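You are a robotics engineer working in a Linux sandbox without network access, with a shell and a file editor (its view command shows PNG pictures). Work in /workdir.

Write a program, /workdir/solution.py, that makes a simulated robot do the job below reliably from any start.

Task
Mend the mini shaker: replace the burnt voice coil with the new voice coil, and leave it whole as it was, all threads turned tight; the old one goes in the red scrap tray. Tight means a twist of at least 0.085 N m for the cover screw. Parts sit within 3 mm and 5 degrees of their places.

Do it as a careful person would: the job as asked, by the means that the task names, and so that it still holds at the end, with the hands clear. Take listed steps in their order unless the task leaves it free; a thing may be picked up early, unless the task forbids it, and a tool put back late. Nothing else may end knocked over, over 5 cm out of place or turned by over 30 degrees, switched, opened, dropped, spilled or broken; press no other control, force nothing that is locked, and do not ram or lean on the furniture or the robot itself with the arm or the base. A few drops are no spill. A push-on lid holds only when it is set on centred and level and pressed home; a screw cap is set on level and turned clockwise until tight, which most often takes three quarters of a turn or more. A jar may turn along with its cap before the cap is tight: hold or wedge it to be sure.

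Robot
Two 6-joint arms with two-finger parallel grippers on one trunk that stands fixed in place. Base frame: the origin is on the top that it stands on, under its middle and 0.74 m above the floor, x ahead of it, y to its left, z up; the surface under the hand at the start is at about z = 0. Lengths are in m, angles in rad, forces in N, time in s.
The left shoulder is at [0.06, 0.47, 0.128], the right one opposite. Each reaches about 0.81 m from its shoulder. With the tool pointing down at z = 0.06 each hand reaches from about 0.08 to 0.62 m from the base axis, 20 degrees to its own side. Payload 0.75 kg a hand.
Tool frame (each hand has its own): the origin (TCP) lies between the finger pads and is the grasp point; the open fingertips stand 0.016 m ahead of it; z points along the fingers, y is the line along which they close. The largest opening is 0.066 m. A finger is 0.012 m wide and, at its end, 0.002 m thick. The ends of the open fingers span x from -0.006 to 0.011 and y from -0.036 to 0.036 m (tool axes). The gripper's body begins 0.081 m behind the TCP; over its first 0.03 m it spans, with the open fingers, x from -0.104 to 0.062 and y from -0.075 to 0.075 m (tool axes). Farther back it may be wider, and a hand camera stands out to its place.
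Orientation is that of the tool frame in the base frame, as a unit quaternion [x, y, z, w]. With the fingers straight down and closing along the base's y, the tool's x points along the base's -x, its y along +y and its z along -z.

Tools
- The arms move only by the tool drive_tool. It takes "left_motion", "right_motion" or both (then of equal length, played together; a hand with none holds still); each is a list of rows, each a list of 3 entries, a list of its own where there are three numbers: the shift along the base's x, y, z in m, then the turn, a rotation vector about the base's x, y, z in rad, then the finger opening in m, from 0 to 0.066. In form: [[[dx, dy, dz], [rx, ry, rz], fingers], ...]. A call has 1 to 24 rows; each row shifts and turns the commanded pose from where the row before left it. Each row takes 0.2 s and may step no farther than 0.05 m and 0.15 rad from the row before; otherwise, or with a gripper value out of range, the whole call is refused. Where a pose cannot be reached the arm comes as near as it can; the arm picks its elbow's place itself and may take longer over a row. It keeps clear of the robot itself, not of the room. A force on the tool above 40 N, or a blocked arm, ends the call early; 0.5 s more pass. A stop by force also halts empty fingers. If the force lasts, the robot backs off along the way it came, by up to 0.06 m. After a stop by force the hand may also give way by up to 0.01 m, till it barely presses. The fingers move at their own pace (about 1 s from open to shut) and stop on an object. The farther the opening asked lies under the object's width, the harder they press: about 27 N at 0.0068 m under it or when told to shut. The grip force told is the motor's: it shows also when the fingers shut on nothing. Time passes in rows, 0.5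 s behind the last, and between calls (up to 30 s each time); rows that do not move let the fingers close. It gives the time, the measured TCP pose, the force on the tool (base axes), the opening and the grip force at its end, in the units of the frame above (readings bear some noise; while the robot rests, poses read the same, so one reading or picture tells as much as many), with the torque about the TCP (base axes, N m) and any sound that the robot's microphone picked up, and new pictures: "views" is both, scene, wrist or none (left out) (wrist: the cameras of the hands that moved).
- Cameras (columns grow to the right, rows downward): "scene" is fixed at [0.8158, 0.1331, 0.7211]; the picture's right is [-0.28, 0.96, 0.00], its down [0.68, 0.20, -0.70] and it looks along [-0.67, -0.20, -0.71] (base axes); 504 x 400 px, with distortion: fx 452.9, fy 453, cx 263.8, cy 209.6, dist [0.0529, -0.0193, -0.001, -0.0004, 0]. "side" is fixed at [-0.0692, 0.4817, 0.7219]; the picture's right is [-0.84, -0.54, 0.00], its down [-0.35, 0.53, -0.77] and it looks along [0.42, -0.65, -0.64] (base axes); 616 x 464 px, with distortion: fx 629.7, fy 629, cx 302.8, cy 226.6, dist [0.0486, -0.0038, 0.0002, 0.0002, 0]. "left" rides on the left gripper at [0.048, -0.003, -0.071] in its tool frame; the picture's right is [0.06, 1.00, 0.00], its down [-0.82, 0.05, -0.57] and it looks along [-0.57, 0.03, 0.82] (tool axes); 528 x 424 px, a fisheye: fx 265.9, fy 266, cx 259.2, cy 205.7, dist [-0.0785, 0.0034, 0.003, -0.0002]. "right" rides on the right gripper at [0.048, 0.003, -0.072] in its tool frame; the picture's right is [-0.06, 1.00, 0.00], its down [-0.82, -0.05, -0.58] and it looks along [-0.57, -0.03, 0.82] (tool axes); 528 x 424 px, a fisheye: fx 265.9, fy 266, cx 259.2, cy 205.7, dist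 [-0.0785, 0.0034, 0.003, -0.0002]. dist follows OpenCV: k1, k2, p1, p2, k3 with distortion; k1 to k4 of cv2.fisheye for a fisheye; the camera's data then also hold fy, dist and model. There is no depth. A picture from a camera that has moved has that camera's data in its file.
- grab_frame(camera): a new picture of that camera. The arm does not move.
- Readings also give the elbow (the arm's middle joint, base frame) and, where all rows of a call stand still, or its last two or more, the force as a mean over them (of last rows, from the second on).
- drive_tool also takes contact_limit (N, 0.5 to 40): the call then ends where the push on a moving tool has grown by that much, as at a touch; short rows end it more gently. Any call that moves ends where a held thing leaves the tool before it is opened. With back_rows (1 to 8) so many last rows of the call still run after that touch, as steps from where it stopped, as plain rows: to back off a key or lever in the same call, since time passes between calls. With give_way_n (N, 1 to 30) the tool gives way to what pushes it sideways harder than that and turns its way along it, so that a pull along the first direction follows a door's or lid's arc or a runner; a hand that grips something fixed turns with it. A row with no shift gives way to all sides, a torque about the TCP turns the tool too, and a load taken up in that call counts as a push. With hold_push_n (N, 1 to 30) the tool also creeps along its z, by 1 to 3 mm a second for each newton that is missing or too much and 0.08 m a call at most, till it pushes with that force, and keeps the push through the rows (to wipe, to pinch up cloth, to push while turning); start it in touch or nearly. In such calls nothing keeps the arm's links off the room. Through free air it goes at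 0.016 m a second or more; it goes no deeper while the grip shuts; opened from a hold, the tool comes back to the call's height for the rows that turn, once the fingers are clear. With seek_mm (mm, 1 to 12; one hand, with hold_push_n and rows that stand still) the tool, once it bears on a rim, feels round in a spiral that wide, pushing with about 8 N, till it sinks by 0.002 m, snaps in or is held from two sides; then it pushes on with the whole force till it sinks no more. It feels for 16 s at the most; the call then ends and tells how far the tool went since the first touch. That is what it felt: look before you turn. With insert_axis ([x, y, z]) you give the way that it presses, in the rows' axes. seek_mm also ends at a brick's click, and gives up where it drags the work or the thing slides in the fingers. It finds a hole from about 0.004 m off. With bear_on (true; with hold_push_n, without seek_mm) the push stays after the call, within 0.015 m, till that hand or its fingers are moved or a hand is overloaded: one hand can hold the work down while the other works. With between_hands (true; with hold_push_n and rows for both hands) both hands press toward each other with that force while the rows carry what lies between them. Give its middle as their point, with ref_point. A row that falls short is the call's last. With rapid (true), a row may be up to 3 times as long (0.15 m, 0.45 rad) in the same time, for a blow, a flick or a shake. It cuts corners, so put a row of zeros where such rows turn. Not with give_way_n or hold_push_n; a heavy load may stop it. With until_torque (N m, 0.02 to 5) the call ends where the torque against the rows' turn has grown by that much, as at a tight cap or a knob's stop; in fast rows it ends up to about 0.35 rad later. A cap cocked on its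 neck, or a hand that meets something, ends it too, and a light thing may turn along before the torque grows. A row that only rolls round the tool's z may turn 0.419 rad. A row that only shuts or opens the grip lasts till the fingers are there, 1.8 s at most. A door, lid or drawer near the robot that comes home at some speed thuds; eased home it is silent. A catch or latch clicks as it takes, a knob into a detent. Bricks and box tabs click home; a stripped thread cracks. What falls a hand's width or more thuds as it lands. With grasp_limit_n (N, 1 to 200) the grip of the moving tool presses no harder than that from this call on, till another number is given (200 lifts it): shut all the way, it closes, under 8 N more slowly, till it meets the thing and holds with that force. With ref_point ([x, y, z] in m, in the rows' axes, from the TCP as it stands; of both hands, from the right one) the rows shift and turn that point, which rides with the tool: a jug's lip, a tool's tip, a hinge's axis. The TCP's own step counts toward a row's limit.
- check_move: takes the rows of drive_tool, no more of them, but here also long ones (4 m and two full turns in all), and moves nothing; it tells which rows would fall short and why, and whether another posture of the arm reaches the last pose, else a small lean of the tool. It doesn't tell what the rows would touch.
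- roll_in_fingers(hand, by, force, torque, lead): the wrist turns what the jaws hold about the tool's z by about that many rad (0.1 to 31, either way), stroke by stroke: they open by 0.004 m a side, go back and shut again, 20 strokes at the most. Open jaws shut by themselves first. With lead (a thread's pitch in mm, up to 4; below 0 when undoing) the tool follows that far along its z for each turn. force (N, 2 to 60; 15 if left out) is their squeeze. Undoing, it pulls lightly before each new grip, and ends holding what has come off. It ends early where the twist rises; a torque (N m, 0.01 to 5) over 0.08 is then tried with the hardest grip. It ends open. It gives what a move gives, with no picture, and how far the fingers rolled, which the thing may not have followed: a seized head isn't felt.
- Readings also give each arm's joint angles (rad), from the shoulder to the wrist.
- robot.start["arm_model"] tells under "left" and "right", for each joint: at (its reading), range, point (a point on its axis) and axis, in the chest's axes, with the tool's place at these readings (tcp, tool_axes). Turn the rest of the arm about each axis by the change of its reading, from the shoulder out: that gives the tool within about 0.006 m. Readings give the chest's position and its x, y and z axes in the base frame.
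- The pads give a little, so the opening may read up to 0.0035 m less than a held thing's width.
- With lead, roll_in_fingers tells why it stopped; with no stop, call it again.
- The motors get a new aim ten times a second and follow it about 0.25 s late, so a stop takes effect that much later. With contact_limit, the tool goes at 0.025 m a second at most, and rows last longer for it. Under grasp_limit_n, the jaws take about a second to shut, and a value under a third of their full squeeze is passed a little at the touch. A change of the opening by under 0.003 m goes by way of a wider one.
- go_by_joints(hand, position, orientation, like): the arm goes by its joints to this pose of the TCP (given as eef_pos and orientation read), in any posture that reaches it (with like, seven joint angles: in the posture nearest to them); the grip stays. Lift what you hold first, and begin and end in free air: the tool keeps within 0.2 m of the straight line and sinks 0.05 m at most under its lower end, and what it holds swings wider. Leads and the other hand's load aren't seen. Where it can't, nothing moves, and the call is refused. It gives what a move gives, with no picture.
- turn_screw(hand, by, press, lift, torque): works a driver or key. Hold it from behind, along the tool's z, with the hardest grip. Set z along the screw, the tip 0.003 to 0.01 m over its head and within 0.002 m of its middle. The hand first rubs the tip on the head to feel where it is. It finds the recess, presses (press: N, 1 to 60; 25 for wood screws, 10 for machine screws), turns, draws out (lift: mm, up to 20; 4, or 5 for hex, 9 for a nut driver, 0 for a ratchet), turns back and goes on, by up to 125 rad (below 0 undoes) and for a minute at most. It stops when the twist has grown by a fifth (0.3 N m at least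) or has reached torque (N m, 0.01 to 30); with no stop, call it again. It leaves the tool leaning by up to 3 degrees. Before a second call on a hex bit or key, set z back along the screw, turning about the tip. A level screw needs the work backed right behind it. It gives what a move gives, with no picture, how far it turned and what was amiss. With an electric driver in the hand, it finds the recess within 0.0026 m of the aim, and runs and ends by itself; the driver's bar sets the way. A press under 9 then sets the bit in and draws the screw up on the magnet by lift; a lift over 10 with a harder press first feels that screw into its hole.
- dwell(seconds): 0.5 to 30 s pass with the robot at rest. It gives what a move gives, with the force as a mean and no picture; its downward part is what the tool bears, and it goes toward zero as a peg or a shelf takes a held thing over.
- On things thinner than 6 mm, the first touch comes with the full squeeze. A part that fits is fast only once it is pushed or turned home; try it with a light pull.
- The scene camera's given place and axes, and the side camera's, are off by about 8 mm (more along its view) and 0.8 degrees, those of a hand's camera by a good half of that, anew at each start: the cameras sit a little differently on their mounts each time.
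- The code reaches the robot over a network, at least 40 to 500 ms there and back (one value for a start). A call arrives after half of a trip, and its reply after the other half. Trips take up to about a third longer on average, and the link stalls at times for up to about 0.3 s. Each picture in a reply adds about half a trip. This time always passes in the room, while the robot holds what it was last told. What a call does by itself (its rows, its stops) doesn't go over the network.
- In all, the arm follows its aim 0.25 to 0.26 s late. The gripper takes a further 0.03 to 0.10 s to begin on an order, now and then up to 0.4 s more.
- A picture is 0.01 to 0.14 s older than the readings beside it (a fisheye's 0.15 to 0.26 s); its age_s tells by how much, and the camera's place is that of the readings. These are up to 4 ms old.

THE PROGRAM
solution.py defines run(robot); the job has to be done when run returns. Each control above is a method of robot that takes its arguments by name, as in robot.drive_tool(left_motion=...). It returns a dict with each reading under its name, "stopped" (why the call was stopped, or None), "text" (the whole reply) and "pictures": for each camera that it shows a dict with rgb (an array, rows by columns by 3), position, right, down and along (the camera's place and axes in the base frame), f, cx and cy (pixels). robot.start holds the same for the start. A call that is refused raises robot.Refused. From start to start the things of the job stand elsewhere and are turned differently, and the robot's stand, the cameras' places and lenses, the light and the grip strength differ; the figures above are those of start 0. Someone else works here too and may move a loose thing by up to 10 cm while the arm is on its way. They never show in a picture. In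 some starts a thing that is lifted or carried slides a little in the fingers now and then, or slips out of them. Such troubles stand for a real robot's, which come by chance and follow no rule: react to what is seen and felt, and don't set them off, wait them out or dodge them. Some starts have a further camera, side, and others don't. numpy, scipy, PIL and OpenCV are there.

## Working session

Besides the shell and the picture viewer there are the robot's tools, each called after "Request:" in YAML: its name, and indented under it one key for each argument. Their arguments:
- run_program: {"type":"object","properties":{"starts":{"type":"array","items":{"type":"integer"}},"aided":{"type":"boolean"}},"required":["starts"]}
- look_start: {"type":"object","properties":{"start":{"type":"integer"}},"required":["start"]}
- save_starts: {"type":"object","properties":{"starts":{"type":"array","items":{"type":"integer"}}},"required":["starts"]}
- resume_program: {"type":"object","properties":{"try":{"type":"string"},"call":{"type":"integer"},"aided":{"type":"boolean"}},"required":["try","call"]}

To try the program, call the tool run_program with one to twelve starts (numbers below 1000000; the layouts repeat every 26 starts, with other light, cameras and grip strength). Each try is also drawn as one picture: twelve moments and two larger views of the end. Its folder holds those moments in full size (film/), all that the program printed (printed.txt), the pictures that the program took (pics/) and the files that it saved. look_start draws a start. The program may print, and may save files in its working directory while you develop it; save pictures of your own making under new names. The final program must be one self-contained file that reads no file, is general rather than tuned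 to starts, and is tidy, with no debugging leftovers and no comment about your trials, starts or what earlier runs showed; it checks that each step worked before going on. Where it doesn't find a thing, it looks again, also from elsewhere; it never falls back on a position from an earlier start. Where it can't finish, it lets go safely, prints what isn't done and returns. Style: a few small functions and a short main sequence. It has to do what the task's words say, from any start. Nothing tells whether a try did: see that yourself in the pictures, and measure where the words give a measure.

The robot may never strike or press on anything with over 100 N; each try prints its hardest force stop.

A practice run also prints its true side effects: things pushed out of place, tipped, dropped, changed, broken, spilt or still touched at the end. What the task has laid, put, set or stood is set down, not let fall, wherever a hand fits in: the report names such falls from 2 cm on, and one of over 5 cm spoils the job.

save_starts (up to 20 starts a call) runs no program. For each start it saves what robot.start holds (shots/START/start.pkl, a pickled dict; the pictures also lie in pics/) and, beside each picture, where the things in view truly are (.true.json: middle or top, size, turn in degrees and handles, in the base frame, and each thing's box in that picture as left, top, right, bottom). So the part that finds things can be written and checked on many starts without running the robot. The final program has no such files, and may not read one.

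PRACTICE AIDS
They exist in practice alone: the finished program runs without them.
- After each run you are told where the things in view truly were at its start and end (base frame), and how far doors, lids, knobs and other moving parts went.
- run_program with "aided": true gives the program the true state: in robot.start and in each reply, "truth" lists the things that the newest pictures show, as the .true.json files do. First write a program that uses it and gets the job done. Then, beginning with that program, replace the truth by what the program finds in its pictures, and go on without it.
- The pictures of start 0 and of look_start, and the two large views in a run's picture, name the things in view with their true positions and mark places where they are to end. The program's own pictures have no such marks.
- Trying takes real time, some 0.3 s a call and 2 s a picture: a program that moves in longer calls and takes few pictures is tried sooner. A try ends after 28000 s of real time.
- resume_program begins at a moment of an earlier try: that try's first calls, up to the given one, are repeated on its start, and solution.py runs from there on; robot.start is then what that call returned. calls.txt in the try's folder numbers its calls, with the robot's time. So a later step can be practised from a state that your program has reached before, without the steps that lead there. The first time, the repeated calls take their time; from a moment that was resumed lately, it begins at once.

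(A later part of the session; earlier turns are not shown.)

View /workdir/tmp/m.png

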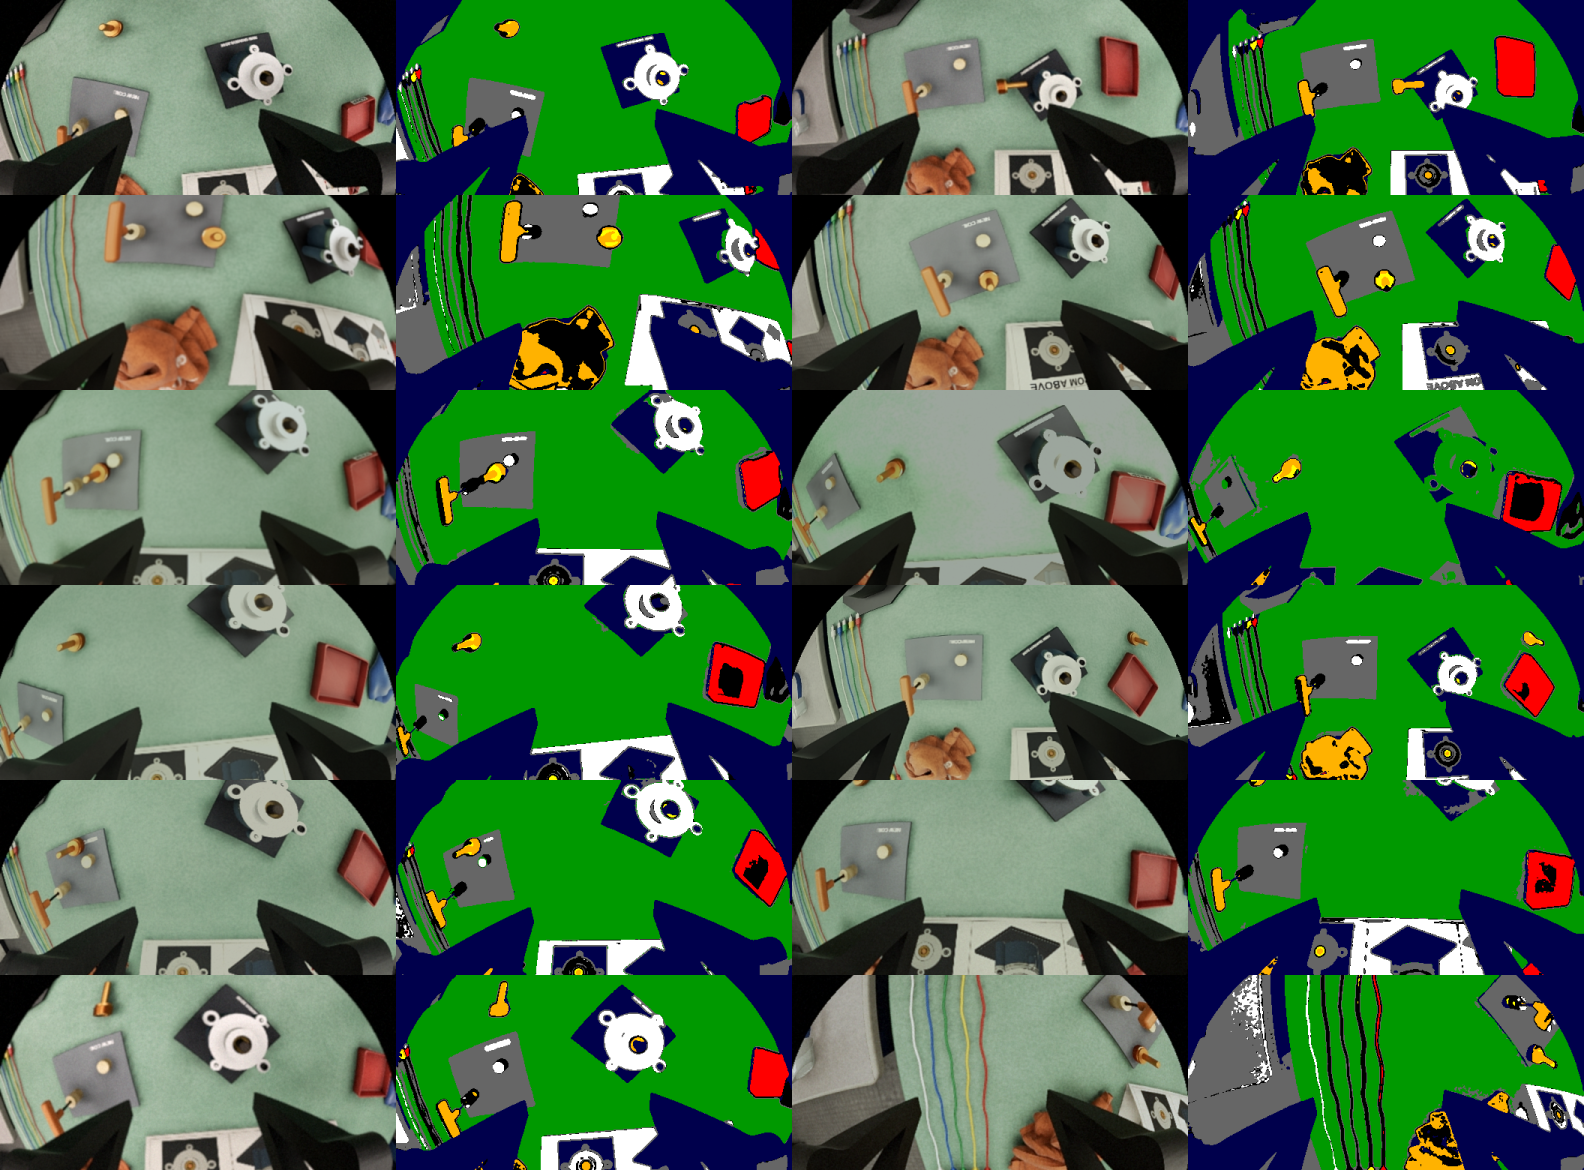

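```bash
cd /workdir && cat b.sh && cat src/kin.py src/vis.py
```

```text
#!/bin/bash
cd /workdir/src; cat kin.py vis.py models.py hand.py dev.py "$@" > ../solution.py; python3 -m py_compile ../solution.py
import cv2
import numpy as np
from scipy import ndimage
from scipy.optimize import least_squares
from scipy.spatial.transform import Rotation

# ---------------------------------------------------------------- rigid motions

UP = np.array([0.0, 0.0, 1.0])


def rot(vector):
    return Rotation.from_rotvec(vector).as_matrix()


def rotvec(matrix):
    return Rotation.from_matrix(matrix[:3, :3]).as_rotvec()


def pose(position=(0, 0, 0), turn=np.eye(3)):
    frame = np.eye(4)
    frame[:3, :3], frame[:3, 3] = turn, position
    return frame


def inv(frame):
    return pose(-frame[:3, :3].T @ frame[:3, 3], frame[:3, :3].T)


def apply(frame, points):
    return np.asarray(points, float) @ frame[:3, :3].T + frame[:3, 3]


def nudge(frame, step):
    """The frame shifted by step[:3] and turned about its origin by step[3:], in the outer axes."""
    return pose(frame[:3, 3] + step[:3], rot(step[3:]) @ frame[:3, :3])


def gap(target, frame):
    """The step that nudges frame onto target."""
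    return np.r_[target[:3, 3] - frame[:3, 3], rotvec(target[:3, :3] @ frame[:3, :3].T)]


def upright(position, yaw=0.0):
    return pose(position, rot(UP * yaw))


def hanging(position, yaw=0.0, pitch=0.0):
    """A tool pose with the fingers down; pitch swings the fingertips away from the camera's side."""
    return pose(position, rot(UP * yaw) @ rot([0, np.pi - pitch, 0]))


def yaw_of(frame):
    return np.arctan2(-frame[0, 1], frame[1, 1])


def wrap(angle, period=2 * np.pi):
    return (angle + period / 2) % period - period / 2


def unit(vector):
    return vector / np.maximum(np.linalg.norm(vector, axis=-1, keepdims=True), 1e-12)


class Chain:
    """The kinematics of one arm, from the robot's own description of it."""

    def __init__(self, start, side):
        model = start["arm_model"][side]
        chest = pose(start["chest position"])
        self.used = [i for i, (low, high) in enumerate(model["range"]) if high > low]
        self.zero = np.array(model["at"])[self.used]
        self.limits = np.array(model["range"])[self.used]
        self.points = apply(chest, np.array(model["point"])[self.used])
        self.axes = unit(np.array(model["axis"])[self.used])
        self.tool = chest @ pose(model["tcp"], Rotation.from_matrix(np.array(model["tool_axes"]).T).as_matrix())
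        self.shoulder = self.points[1]

    def links(self, q):
        """The tool's pose, and each joint's point and axis."""
        frame, points, axes = np.eye(4), [], []
        for point, axis, turn in zip(self.points, self.axes, rot(self.axes * (q - self.zero)[:, None])):
            points.append(apply(frame, point))
            axes.append(frame[:3, :3] @ axis)
            frame = frame @ pose(point - turn @ point, turn)
        return frame @ self.tool, np.array(points), np.array(axes)

    def forward(self, q):
        return self.links(q)[0]

    def jacobian(self, q):
        tool, points, axes = self.links(q)
        return tool, np.vstack([np.cross(axes, tool[:3, 3] - points).T, axes.T])

    def inverse(self, target, seed, margin=0.02):
        """The joint angles near seed that reach target, or None."""
        q = np.array(seed, float)
        for _ in range(40):
            tool, jacobian = self.jacobian(q)
            error = gap(target, tool)
            if np.abs(error).max() < 2e-6:
                inside = (q > self.limits[:, 0] + margin) & (q < self.limits[:, 1] - margin)
                return q if inside.all() else None
            step = np.linalg.solve(jacobian.T @ jacobian + 1e-6 * np.eye(6), jacobian.T @ error)
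            q += step * min(1.0, 0.4 / np.abs(step).max())
        return None


# ---------------------------------------------------------------- pictures

MAT = (0.55, 0.65, 0.55)  # every picture is scaled so that the bench mat has this colour


def mat_colour(rgb):
    lit = rgb[rgb[..., 1] > 0.2]
    green = lit[:, 1] / np.maximum(lit[:, ::2].max(1), 0.05)
    return np.median(lit[np.abs(green - np.percentile(green, 85)) < 0.04], axis=0)


class View:
    """One picture of a hand's fisheye camera; frame is the camera's pose in the base frame."""

    def __init__(self, picture):
        raw = np.asarray(picture["rgb"])[:, :, :3].astype(np.float32) / 255
        self.rgb = raw * (MAT / mat_colour(cv2.blur(raw, (5, 5))[::3, ::3])).astype(np.float32)
        self.glare = (raw[..., 1] > 0.97) & (raw.min(2) > 0.8)
        axes = np.array([picture["right"], picture["down"], picture["along"]], float).T
        self.frame = self.told = pose(picture["position"], Rotation.from_matrix(axes).as_matrix())
        self.focal = np.array([picture["f"], picture.get("fy", picture["f"])])
        self.centre = np.array([picture["cx"], picture["cy"]])
        self.dist = np.array(picture.get("dist", np.zeros(4)), float)
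        rows, columns = np.indices(self.glare.shape)
        self.hidden = np.hypot(columns - self.centre[0], rows - self.centre[1]) > 0.97 * self.focal[0]

    def bend(self, angle):
        return angle * (1 + sum(k * angle ** (2 * i + 2) for i, k in enumerate(self.dist)))

    def pixels(self, points):
        """Where points given in the camera's own axes show."""
        aside = np.maximum(np.hypot(points[..., 0], points[..., 1]), 1e-9)
        radius = self.bend(np.minimum(np.arctan2(aside, points[..., 2]), 1.6))
        return points[..., :2] * (radius / aside)[..., None] * self.focal + self.centre

    def project(self, points):
        return self.pixels(apply(inv(self.frame), points))

    def rays(self, pixels):
        """The directions of pixels in the camera's own axes."""
        flat = (np.asarray(pixels, float) - self.centre) / self.focal
        radius = np.maximum(np.linalg.norm(flat, axis=-1), 1e-9)
        table = np.linspace(0, 1.6, 800)
        angle = np.interp(radius, self.bend(table), table)
        return np.concatenate([flat * (np.sin(angle) / radius)[..., None], np.cos(angle)[..., None]], -1)

    def on_level(self, pixels, height):
        """Where the rays of pixels meet the level plane at that height."""
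        rays = self.rays(pixels) @ self.frame[:3, :3].T
        reach = (height - self.frame[2, 3]) / np.minimum(rays[..., 2], -0.02)
        return self.frame[:3, 3] + rays * reach[..., None]

    def sample(self, pixels, image=None):
        image = self.rgb if image is None else image
        flat = np.asarray(pixels, np.float32).reshape(-1, 2)
        planes = image.reshape(image.shape[:2] + (-1,))
        values = [ndimage.map_coordinates(planes[..., i], flat[:, ::-1].T, order=1, mode="nearest")
                  for i in range(planes.shape[2])]
        return np.stack(values, -1).reshape(np.shape(pixels)[:-1] + image.shape[2:])

    def shows(self, pixels):
        column, row = np.moveaxis(np.round(pixels).astype(int), -1, 0)
        height, width = self.hidden.shape
        inside = (column > 0) & (column < width - 1) & (row > 0) & (row < height - 1)
        return inside & ~self.hidden[row.clip(0, height - 1), column.clip(0, width - 1)]


# ---------------------------------------------------------------- models and their fit to a picture


class Drum:
    """An upright cylinder of a model, with a bore if it is a ring; tones are (top, side, bore's wall)."""

    def __init__(self, x, y, radius, low, high, tones, bore=0.0):
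        self.middle, self.radius, self.bore = np.array([x, y]), radius, bore
        self.low, self.high, self.tones = low, high, tones

    def span(self, eye, rays, radius):
        """Where rays enter and leave the endless cylinder of that radius."""
        start = eye[:2] - self.middle
        a = np.maximum((rays[:, :2] ** 2).sum(1), 1e-12)
        b = rays[:, :2] @ start
        square = b * b - a * (start @ start - radius ** 2)
        root = np.sqrt(np.maximum(square, 0))
        return np.where(square > 0, (-b - root) / a, np.inf), np.where(square > 0, (-b + root) / a, -np.inf)

    def hit(self, eye, rays):
        """The distance along each ray, and which of the tones it meets."""
        levels = (np.array([[self.low], [self.high]]) - eye[2]) / np.where(rays[:, 2] == 0, 1e-9, rays[:, 2])
        enter, leave = self.span(eye, rays, self.radius)
        face = (enter > levels.min(0)).astype(int)
        enter, leave = np.maximum(enter, levels.min(0)), np.minimum(leave, levels.max(0))
        if self.bore:
            hole_in, hole_out = self.span(eye, rays, self.bore)
            through = (enter > hole_in) & (enter < hole_out)
            enter, face = np.where(through, hole_out, enter), np.where(through, 2, face)
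        return np.where((enter < leave) & (enter > 0), enter, np.inf), face

    def edges(self, eye, spacing):
        """Points on the rims and outlines, and the direction of the edge at each."""
        points, along = [], []
        for radius in filter(None, (self.radius, self.bore)):
            angles = np.linspace(0, 2 * np.pi, int(np.clip(2 * np.pi * radius / spacing, 16, 100)), endpoint=False)
            out = np.c_[np.cos(angles), np.sin(angles), 0 * angles]
            for height in (self.low, self.high):
                points.append(np.r_[self.middle, height] + radius * out)
                along.append(np.cross(UP, out))
        towards = eye[:2] - self.middle
        count = int((self.high - self.low) / spacing)
        if count and np.hypot(*towards) > 1.1 * self.radius:
            for sign in (-1, 1):
                angle = np.arctan2(towards[1], towards[0]) + sign * np.arccos(self.radius / np.hypot(*towards))
                foot = self.middle + self.radius * np.array([np.cos(angle), np.sin(angle)])
                points.append(np.c_[np.tile(foot, (count, 1)), np.linspace(self.low, self.high, count + 2)[1:-1]])
                along.append(np.tile(UP, (count, 1)))
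        return np.vstack(points), np.vstack(along)


class Slab:
    """An upright box of a model; tones are (top, side)."""

    def __init__(self, x, y, half_x, half_y, low, high, tones, yaw=0.0):
        self.corners = np.array([[x - half_x, y - half_y, low], [x + half_x, y + half_y, high]])
        self.tones, self.turn = tones, rot(UP * yaw)

    def hit(self, eye, rays):
        rays = rays @ self.turn
        walls = (self.corners[:, None] - eye @ self.turn) / np.where(rays == 0, 1e-9, rays)
        enter, leave = walls.min(0).max(1), walls.max(0).min(1)
        return np.where((enter < leave) & (enter > 0), enter, np.inf), (walls.min(0).argmax(1) < 2).astype(int)

    def edges(self, eye, spacing):
        points, along = [], []
        for axis in (0, 1):
            ends = self.corners[:, axis]
            run = np.linspace(*ends, int((ends[1] - ends[0]) / spacing / 2) + 2)[1:-1]
            for across in self.corners[:, 1 - axis]:
                for height in self.corners[:, 2]:
                    line = np.full((len(run), 3), height)
                    line[:, axis], line[:, 1 - axis] = run, across
                    points.append(line)
                    along.append(np.tile(np.eye(3)[axis], (len(run), 1)))
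        return np.vstack(points) @ self.turn.T, np.vstack(along) @ self.turn.T


def trace(scene, rays):
    """For rays from the camera into a scene of (solids, pose in the camera's axes): the depth, tone and owner met."""
    depth, owner = np.full(len(rays), np.inf), np.full(len(rays), -1)
    tone = np.tile(MAT, (len(rays), 1))
    for index, (solids, frame) in enumerate(scene):
        eye, local = inv(frame)[:3, 3], rays @ frame[:3, :3]
        for solid in solids:
            reach, face = solid.hit(eye, local)
            nearer = reach < depth
            depth[nearer], owner[nearer] = reach[nearer], index
            tone[nearer] = np.array(solid.tones, float)[face[nearer]]
    return depth, tone, owner


def outline(view, solids, frame, others, spacing=0.002):
    """The model's edges that should show: their points, pixels, normals in the picture and change of tone."""
    parts = [solid.edges(inv(frame)[:3, 3], spacing) for solid in solids]
    points, along = (np.vstack(column) for column in zip(*parts))
    seen = apply(frame, points)
    pixels = view.pixels(seen)
    normals = unit(view.pixels(apply(frame, points + 1e-4 * along)) - pixels)[:, ::-1] * [1, -1]
    scene = [(solids, frame)] + list(others)
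    depth = trace(scene, unit(seen))[0]
    keep = (depth > np.linalg.norm(seen, axis=1) - 0.0008) & view.shows(pixels + 3 * normals) & view.shows(pixels - 3 * normals)
    index = np.flatnonzero(keep)
    probes = pixels[index] + np.array([-2.2, -0.3, 0.3, 2.2])[:, None, None] * normals[index]
    tones = trace(scene, view.rays(probes.reshape(-1, 2)))[1].reshape(4, -1, 3)
    change = tones[2] - tones[1]
    clean = np.abs(tones[0] - tones[1]).sum(1) + np.abs(tones[3] - tones[2]).sum(1) < 0.25 * np.abs(change).sum(1)
    good = clean & (np.linalg.norm(change, axis=1) > 0.2)
    return points[index[good]], pixels[index[good]], normals[index[good]], change[good]


def find_edges(view, pixels, normals, change, reach):
    """How far along its normal each edge truly lies, and its strength as a share of the expected one."""
    steps = np.arange(-reach - 2, reach + 2.01, 0.5)
    where = pixels[:, None] + steps[None, :, None] * normals[:, None]
    profile = np.einsum("nsc,nc->ns", view.sample(where), change / (change ** 2).sum(1, keepdims=True))
    slope = ndimage.gaussian_filter1d(profile, 1.4, axis=1, order=1, mode="nearest") * 7
    slope[~view.shows(where)] = 0
    peak = 4 + (np.minimum(slope, 0.9 + 0.1 * slope) * np.exp(-0.35 * (steps / reach) ** 2))[:, 4:-4].argmax(1)
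    rows = np.arange(len(peak))
    for _ in range(2):
        peak = np.clip(peak + slope[rows[:, None], peak[:, None] + [-1, 0, 1]].argmax(1) - 1, 1, len(steps) - 2)
    before, at, after = (slope[rows, peak + k] for k in (-1, 0, 1))
    shift = np.clip(0.5 * (before - after) / np.minimum(before - 2 * at + after, -1e-9), -1, 1)
    return steps[peak] + 0.5 * shift, at


def fit_pose(view, solids, frame, spread, others=(), reaches=(8, 4, 2, 2), pivot=(0, 0, 0)):
    """Fits a model, whose pose in the camera's axes is about frame, to the picture's edges.

    spread tells how far the pose may be off, along and about the model's own axes at pivot. Gives the pose,
    the share of the expected edges that were found there, and how well the picture alone pins the pose down.
    """
    centre, step = pose(pivot), np.zeros(6)
    placed = lambda step: frame @ centre @ pose(step[:3], rot(step[3:])) @ inv(centre)
    prior = np.diag(1 / np.square(spread))
    for reach in reaches:
        points, pixels, normals, change = outline(view, solids, placed(step), others)
        if len(points) < 12:
            return frame, 0.0, np.zeros((6, 6))
        offset, strength = find_edges(view, pixels, normals, change, reach)
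        misfit = lambda step: ((view.pixels(apply(placed(step), points)) - pixels) * normals).sum(1) - offset
        slopes = np.array([(misfit(step + 1e-6 * axis) + offset) / 1e-6 for axis in np.eye(6)]).T
        slopes = np.c_[slopes, -change.mean(1)]
        begin, bloom = step.copy(), 0.0
        for width in np.array([3, 2, 1.4, 1, 1]) * max(0.4, reach / 6):
            residual = slopes @ np.r_[step - begin, bloom] - offset
            weight = (strength > 0.25) / (1 + (residual / width) ** 2) / (2 * width) ** 2
            evidence = slopes.T @ (slopes * weight[:, None])
            normal = evidence + np.diag(np.r_[np.diag(prior), 1 / 0.3 ** 2])
            pull = slopes.T @ (weight * residual) + np.r_[prior @ step, (bloom - 0.3) / 0.3 ** 2]
            update = np.linalg.solve(normal, pull)
            step, bloom = step - update[:6], bloom - update[6]
    return placed(step), np.mean((strength > 0.25) & (np.abs(residual) < 0.8)), evidence[:6, :6]
```

```bash
cd /workdir && cat src/models.py src/hand.py src/dev.py src/ex.py
```

```text
# ---------------------------------------------------------------- the things of the job

WHITE, PALE, BLACK, VOID = (.88, .88, .88), (.55, .62, .55), (.19, .18, .19), (.05, .05, .05)
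SLATE, NAVY, STEEL, RED = (.35, .42, .5), (.11, .16, .18), (.78, .76, .74), (.62, .2, .19)
BRASS, DULL_BRASS, COPPER, DULL_COPPER = (.8, .63, .23), (.47, .32, .08), (.86, .58, .24), (.42, .22, .05)
BURNT, SOOT = (.2, .15, .13), (.1, .08, .06)
SCREW_X, DOWEL_Y, SIDES = 0.044, 0.041, (1, -1)

# The shaker's parts are modelled where they sit in it: z from the bench up, x along the line of the screws.
BODY = [Slab(0, 0, 0.0601, 0.0601, 0, 0.0083, (BLACK, BLACK)),
        Drum(0, 0, 0.036, 0.008, 0.062, (SLATE, NAVY, VOID), 0.018),
        Drum(0, 0, 0.0362, 0.062, 0.067, (STEEL, NAVY, SOOT), 0.0307),
        Drum(0, 0, 0.0181, 0.008, 0.043, (VOID, VOID)), Drum(0, 0, 0.0108, 0.043, 0.058, (STEEL, VOID))]
BODY += [Drum(s * SCREW_X, 0, 0.0085, 0.008, 0.067, (SLATE, NAVY, VOID), 0.003) for s in SIDES]
BODY += [Drum(s * SCREW_X, 0, 0.0031, 0.008, 0.06, (VOID, VOID)) for s in SIDES]
BODY += [Drum(0, s * DOWEL_Y, 0.007, 0.047, 0.067, (SLATE, NAVY)) for s in SIDES]
COVER = [Drum(0, 0, 0.0361, 0.067, 0.075, (WHITE, PALE, PALE), 0.0113),
         Drum(0, 0, 0.018, 0.075, 0.091, (WHITE, WHITE, BLACK), 0.0113)]
COVER += [Drum(s * SCREW_X, 0, 0.00925, 0.067, 0.075, (WHITE, PALE)) for s in SIDES]
COVER += [Drum(0, s * DOWEL_Y, 0.0071, 0.067, 0.073, (WHITE, PALE)) for s in SIDES]
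RING = [Drum(0, 0, 0.0291, 0.062, 0.0668, (BRASS, DULL_BRASS, DULL_BRASS), 0.0239),
        Drum(0, 0, 0.0101, 0.062, 0.0823, (BRASS, DULL_BRASS, SOOT), 0.0067)]
RING += [Slab(0.017, 0, 0.0075, 0.003, 0.062, 0.0665, (BRASS, DULL_BRASS), k * np.pi / 3) for k in range(6)]
TRAY = [Slab(0, 0, 0.07, 0.055, 0, 0.004, (RED, RED))]
TRAY += [Slab(s * 0.0675, 0, 0.0025, 0.055, 0, 0.03, (RED, RED)) for s in SIDES]
TRAY += [Slab(0, s * 0.0525, 0.07, 0.0025, 0, 0.03, (RED, RED)) for s in SIDES]


def coil(light, dark):
    return [Drum(0, 0, 0.0162, 0.0455, 0.058, (light, dark)), Drum(0, 0, 0.0145, 0.058, 0.0625, (light, light)),
            Drum(0, 0, 0.0059, 0.0625, 0.103, (light, dark))]


def screw(side, rise=0.0):
    return [Drum(side * SCREW_X, 0, 0.0048, 0.075 + rise, 0.0805 + rise, (VOID, VOID)),
            Drum(side * SCREW_X, 0, 0.003, 0.06 + rise, 0.075 + rise, (VOID, VOID))]


def hue(rgb):
    """0 for red, 1 for yellow; and how strong that colour is."""
    red, green, blue = np.moveaxis(np.asarray(rgb), -1, 0)
    return (green - blue) / np.maximum(red - blue, 1e-3), (red - blue) / (red + blue + 0.1)


def warm(least, most):
    def test(rgb):
        shade, strength = hue(rgb)
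        return (shade > least) & (shade < most) & (strength > 0.3)
    return test


def dark(rgb):
    return np.max(rgb, axis=-1) < 0.3


def white(rgb):
    return (np.min(rgb, axis=-1) > 0.62) & (rgb[..., 1] < 1.07 * np.maximum(rgb[..., 0], rgb[..., 2]))


# ---------------------------------------------------------------- one hand

WIDE = 0.066
ROLL = np.eye(6)[5]
PLAY = np.array([0.001, 0.0115, 0.006, 0.0, 0.0, 0.0])  # half the joints' dead bands


class Trouble(Exception):
    pass


class Hand:
    """An arm with its camera. Poses are true ones: the readings, corrected by what the camera has seen."""

    def __init__(self, robot, side):
        self.robot, self.side = robot, side
        self.chain = Chain(robot.start, side)
        self.offsets, self.fix, self.sightings = np.zeros(6), np.eye(4), []
        self.sag, self.grip = np.zeros(6), WIDE
        self.read(robot.start)
        self.command = self.chain.forward(self.q)
        self.mount = self.told_mount = inv(self.command) @ View(robot.start["pictures"][side]).told

    def read(self, reply):
        self.reply, self.width = reply, reply[self.side + "_gripper_width"]
        self.force = np.array(reply[self.side + "_contact_force"])
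        self.q = np.array(reply[self.side + "_joint angles"])[self.chain.used]
        tool, jacobian = self.chain.jacobian(self.q)
        miss = np.array(reply[self.side + "_eef_pos"]) - tool[:3, 3]
        self.q += jacobian[:3].T @ np.linalg.solve(jacobian[:3] @ jacobian[:3].T + 0.1 * np.eye(3), miss)
        return reply

    @property
    def at(self):
        return self.fix @ self.chain.forward(self.q + self.offsets)

    @property
    def slack(self):
        """How far each joint's command is ahead of the joint, its sag aside."""
        return self.chain.inverse(self.command, self.q, -1.0) - self.q - self.sag

    def joints_for(self, target, seed=None):
        q = self.chain.inverse(inv(self.fix) @ target, (self.q if seed is None else seed) + self.offsets, -1.0)
        if q is None or (q - self.offsets < self.chain.limits[:, 0] + 0.04).any() \
                or (q - self.offsets > self.chain.limits[:, 1] - 0.04).any():
            return None
        return q - self.offsets

    def heading(self, point):
        return np.arctan2(*(np.asarray(point) - self.chain.shoulder)[1::-1])

    def jump(self, target):
        """Goes by the joints, which also makes the commanded pose a known one."""
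        self.command = target
        like = np.insert(self.joints_for(target), 2, 0.0)
        self.read(self.robot.go_by_joints(hand=self.side, position=target[:3, 3].tolist(), like=like.tolist(),
                                          orientation=Rotation.from_matrix(target[:3, :3]).as_quat().tolist()))

    def drive(self, steps, grip=None, **options):
        self.grip = self.grip if grip is None else grip
        rows = [[step[:3].tolist(), step[3:].tolist(), float(self.grip)] for step in steps]
        reply = self.read(self.robot.drive_tool(**{self.side + "_motion": rows}, **options))
        for step in steps:
            self.command = nudge(self.command, step)
        if reply["stopped"]:
            self.command = self.chain.forward(self.q)
        return reply["stopped"]

    def send(self, aims, grip=None, **options):
        """Commands the joints along aims. Gives what stopped it, if anything."""
        frames = [self.command] + [self.chain.forward(q + self.sag) for q in aims]
        return self.drive([gap(after, before) for before, after in zip(frames, frames[1:])], grip, **options)

    def roll(self, angle, step=0.41, **options):
        count = int(np.ceil(abs(angle) / step))
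        return self.drive([np.r_[0, 0, 0, self.command[:3, 2] * angle / count]] * count, **options)

    def open_to(self, grip, **options):
        self.drive([np.zeros(6)], grip, **options)
        return self.width

    def move(self, target, stride=0.03, grip=None, free=True, wiggle=True, **options):
        """A straight move, with each joint's dead band taken up first. Gives what stopped it, if anything."""
        begin, whole = self.at, gap(target, self.at)
        count = int(max(1, np.ceil(np.linalg.norm(whole[:3]) / stride), np.ceil(np.linalg.norm(whole[3:]) / 0.11)))
        path, aims, slack = [self.q], [], self.slack
        for k in range(1, count + 1):
            path.append(self.joints_for(nudge(begin, whole * k / count), path[-1]))
            if path[-1] is None:
                raise Trouble(f"the {self.side} hand can't reach {target[:3, 3].round(3)}")
            change = path[-1] - path[-2]
            slack = np.where(np.abs(change) > 0.0006 / count, np.sign(change) * PLAY, np.clip(slack, -PLAY, PLAY))
            aims += [path[0] + slack] * (k == 1) + [path[-1] + slack]
        aims += [aims[-1] + 0.03 * ROLL, aims[-1]] * wiggle
        for first in range(0, len(aims), 24):
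            if self.send(aims[first:first + 24], grip, **options):
                return self.reply["stopped"]
        if free:
            moved = (np.sign(self.q - path[0]) == np.sign(slack)) & (np.abs(self.q - path[0]) > 0.003)
            self.sag += self.slack - np.where(moved, slack, np.clip(self.slack, -PLAY, PLAY))
        return None

    def relax(self, grip=None, rows=1):
        self.send([self.q] * rows, grip)

    def trim(self, target):
        """Takes out a small sideways miss with the wrist alone, whose joints have next to no dead band."""
        weight = np.array([1, 1, 0.1, 0.02, 0.02, 0.02])
        jacobian = self.chain.jacobian(self.q + self.offsets)[1][:, 3:] * weight[:, None]
        aim = self.q + np.r_[0, 0, 0, np.linalg.lstsq(jacobian, gap(target, self.at) * weight, rcond=None)[0]]
        self.send([aim, aim + 0.03 * ROLL, aim])
        self.sag[3:] += self.slack[3:]

    def settle(self, target, aside=0.0004, height=0.001, tries=7):
        for _ in range(tries):
            miss = gap(target, self.at)
            if abs(miss[2]) > height or np.hypot(*miss[:2]) > 0.003 or np.linalg.norm(miss[3:]) > 0.02:
                self.move(target, 0.01)
            elif np.hypot(*miss[:2]) > aside or np.abs(self.slack).max() > 0.005:
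                self.trim(target)
            else:
                break

    def fingers(self, opening=None):
        """The two fingers' outlines in the tool frame."""
        half = FINGER + [0, (self.width if opening is None else opening) / 2, 0]
        return [half * [1, sign, 1] for sign in (-1, 1)]

    def look(self, mask=True):
        view = View(self.robot.grab_frame(camera=self.side)["pictures"][self.side])
        self.q = self.chain.inverse(view.told @ inv(self.told_mount), self.q, -1.0)
        view.frame = self.at @ self.mount
        cover = np.zeros(view.hidden.shape, np.uint8)
        for finger, edge in zip(self.fingers(), (-99, 999)):
            line = np.vstack([np.linspace(a, b, 8) for a, b in zip(finger, finger[1:])])
            line = view.pixels(apply(inv(self.mount), line))
            corners = np.vstack([line, [line[-1, 0], 999], [edge, 999], [edge, line[0, 1]]])
            cv2.fillPoly(cover, [np.round(corners).astype(np.int32)], 1)
        view.hidden |= mask & ndimage.binary_dilation(cover, iterations=2)
        return view

    def find_mount(self, view):
        """Finds where the camera truly sits on the hand, from the open fingers' edges. Gives the share found."""
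        runs = [(1, 0.15, 0.92, 14), (2, 0.18, 0.82, 10), (3, 0.04, 0.7, 18)]
        points, along = [], []
        for finger, sign in zip(self.fingers(), (-1, 1)):
            for k, begin, end, count in runs:
                points.append(finger[k] + np.linspace(begin, end, count)[:, None] * (finger[k + 1] - finger[k]))
                along.append(np.tile(sign * unit(finger[k + 1] - finger[k]), (count, 1)))
        points, along, step = np.vstack(points), np.vstack(along), np.zeros(6)
        seen = lambda step, points: view.pixels(apply(inv(nudge(self.told_mount, step)), points))
        for reach in (32, 20, 12, 6, 3, 2):
            pixels = seen(step, points)
            normals = unit(seen(step, points + 1e-4 * along) - pixels)[:, ::-1] * [1, -1]
            offset, strength = find_edges(view, pixels, normals, np.full((len(points), 3), -0.4), reach)
            misfit = lambda step: np.r_[(((seen(step, points) - pixels) * normals).sum(1) - offset) * (strength > 0.4),
                                        step / np.repeat([0.004, 0.005], 3) * 0.15]
            result = least_squares(misfit, step, loss="cauchy", f_scale=max(0.4, reach / 5), x_scale=1e-3)
            step = result.x
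        self.mount = nudge(self.told_mount, step)
        return np.mean((strength > 0.4) & (np.abs(result.fun[:-6]) < 0.7))

    def learn(self, camera):
        """Takes in a sighting of the camera's true pose."""
        tool = camera @ inv(self.mount)
        self.sightings.append((self.q, tool))
        rows, values = [np.eye(6) / 0.05], [-self.offsets / 0.05]
        for q, seen in self.sightings[-40:]:
            expected, jacobian = self.chain.jacobian(q + self.offsets)
            weight = 1 / np.repeat([0.001, 0.004], 3)
            rows.append(jacobian * weight[:, None])
            values.append(gap(seen, expected) * weight)
        self.offsets = self.offsets + np.linalg.lstsq(np.vstack(rows), np.concatenate(values), rcond=None)[0]
        self.fix = tool @ inv(self.chain.forward(self.q + self.offsets))

# ---- development logging
import pickle as _pk, time as _time
np.set_printoptions(precision=4, suppress=True, linewidth=180)
LOG = []; TRUTH = [None]; START = [None]
class Spy:
    def __init__(s, robot):
        s._r = robot; s.start = robot.start; s.Refused = robot.Refused; s.n = 0; START[0] = robot.start
        LOG.append(dict(name='start', args={}, reply=robot.start))
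    def __getattr__(s, name):
        f = getattr(s._r, name)
        def call(*a, **k):
            r = f(*a, **k); s.n += 1
            LOG.append(dict(name=name, args=k, reply=r, n=s.n))
            s.last = r
            if 'truth' in r: TRUTH[0] = r
            return r
        return call
def note(**k): LOG.append(dict(name='note', **k))
def dump():
    with open('log.pkl', 'wb') as f: _pk.dump(LOG, f)
def truth(r, name):
    return [t for t in r.get('truth', []) if t['name'] == name and 'centre' in t]
def say(*a): print(*a)
def mm(g): return np.r_[g[:3]*1e3, np.degrees(g[3:])].round(2)
def sight(h, B, model, first=False):
    v = h.look(); T = inv(v.frame) @ B
    if first:
        w=(v.rgb.min(2)>0.62*np.percentile(v.rgb.min(2),99)/0.9+0.08).astype(np.uint8)
        n,l,s,c=cv2.connectedComponentsWithStats(w); e=v.pixels(apply(T,[0,0,.077]))
        k=min((k for k in range(1,n) if s[k,4]>1500),key=lambda k:np.linalg.norm(c[k]-e))
        T = pose(turn=rot(np.cross(v.rays(e),v.rays(c[k])))) @ T
    T2, share, ev = fit_pose(v, model, T, np.repeat([.02,.1],3) if first else np.repeat([.003,.01],3), reaches=(16,10,6,3,2,2) if first else (6,3,2,2), pivot=(0,0,.075))
    before = h.at
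    if share > .5: h.learn(B @ inv(T2))
    say('  sight share %.2f' % share, mm(gap(h.at, before)))
    return v
def setup(robot):
    b = truth(robot.start, 'mini shaker body')[0]; c = np.array(b['centre']); c[2] = 0
    B = upright(c, np.radians(b['yaw']))
    R, L = Hand(robot,'right'), Hand(robot,'left')
    a, o = (R, L) if c[1] < 0.02 else (L, R)
    s = 1 if a is R else -1
    o.jump(hanging([0.25, 0.40*s, 0.25], -0.3*s))
    hd = a.heading(c)
    a.jump(hanging(c+[0,0,0.22], hd)); say('after jump', a.slack*1e3); a.move(hanging(c+[0,0,0.16], hd)); a.relax()
    say('mount', a.find_mount(a.look(False)), mm(gap(a.mount, a.told_mount)))
    sight(a, B, BODY+COVER+INSIDE+HEADS, True)
    return a, o, B, hd
def extra(r): return [l for l in r['text'].split('\n') if not l.startswith(('left_','right_','chest','time'))]
def tr(name): return [(t['centre'], t['yaw'], t['tilt']) for t in truth(TRUTH[0], name)]

_drive = Hand.drive
def _logged(self, steps, grip=None, **k):
    q, c = self.q.copy(), self.command.copy(); r = _drive(self, steps, grip, **k)
    note(side=self.side, q0=q, c0=c, c1=self.command.copy(), sag=self.sag.copy(), q1=self.q.copy(), at=self.at); return r
Hand.drive = _logged
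_look = Hand.look
def _looked(self, *a, **k):
    v = _look(self, *a, **k); note(side=self.side, view=v.frame.copy(), at=self.at, mount=self.mount, hidden=v.hidden); return v
Hand.look = _looked
def head(h, v, B, s, z0):
    T = inv(v.frame) @ B
    others = [(BODY+COVER+INSIDE, T)]
    m = [Drum(s*SCREW_X,0,.00478,.075,.0803,(BLACK,BLACK)), Drum(s*SCREW_X,0,.003,.06,.075,(BLACK,BLACK))]
    best = max((fit_pose(v, m, T @ pose([0,0,z]), [.0003,.0003,.003,.001,.001,.001], others, reaches=(3,2), pivot=(s*SCREW_X,0,.078)) for z in (z0, z0+.002)), key=lambda r: r[1])
    return (inv(T) @ best[0])[:3,3], best[1]
def tq(a): return a.reply[a.side+'_wrist_torque']
def undo_all(a, B, hd):
    M = BODY+COVER+INSIDE
    for s in (1,-1):
        S = apply(B, [s*SCREW_X, 0, 0])
        y0 = hd - 2.7; rise = 0
        a.move(hanging(S+[0,0,.135], hd), grip=0.018); sight(a, B, M)
        T = hanging(S+[0,0,.105], y0); a.move(T); a.settle(T); sight(a, B, M)
        for k in range(9):
            T = hanging(S+[0,0,.0925+rise], y0)
            a.settle(T, .0007, .0013); a.open_to(0); a.roll(-5.4); a.open_to(0.018)
            rise = min(rise+.00086, .006)
            if k < 8: a.roll(5.4)
        a.move(pose([0,0,.04]) @ a.at)
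def keep(robot, tag, **k):
    hands = [v for v in k.values() if isinstance(v, Hand)]
    st = {n: ({x: y for x, y in v.__dict__.items() if x not in ('robot','chain','reply')} if isinstance(v, Hand) else v) for n, v in k.items()}
    st['_start'] = {x: y for x, y in START[0].items() if x != 'truth'}
    _pk.dump(st, open(f'state_{tag}.pkl', 'wb')); say('kept', tag, 'at call', robot.n)
def back(robot, path):
    st = _pk.load(open(path, 'rb')); real = robot.start; robot.start = START[0] = st.pop('_start')
    for n, v in st.items():
        if isinstance(v, dict) and 'offsets' in v:
            h = Hand(robot, v['side']); h.__dict__.update(v); st[n] = h
    return st
```

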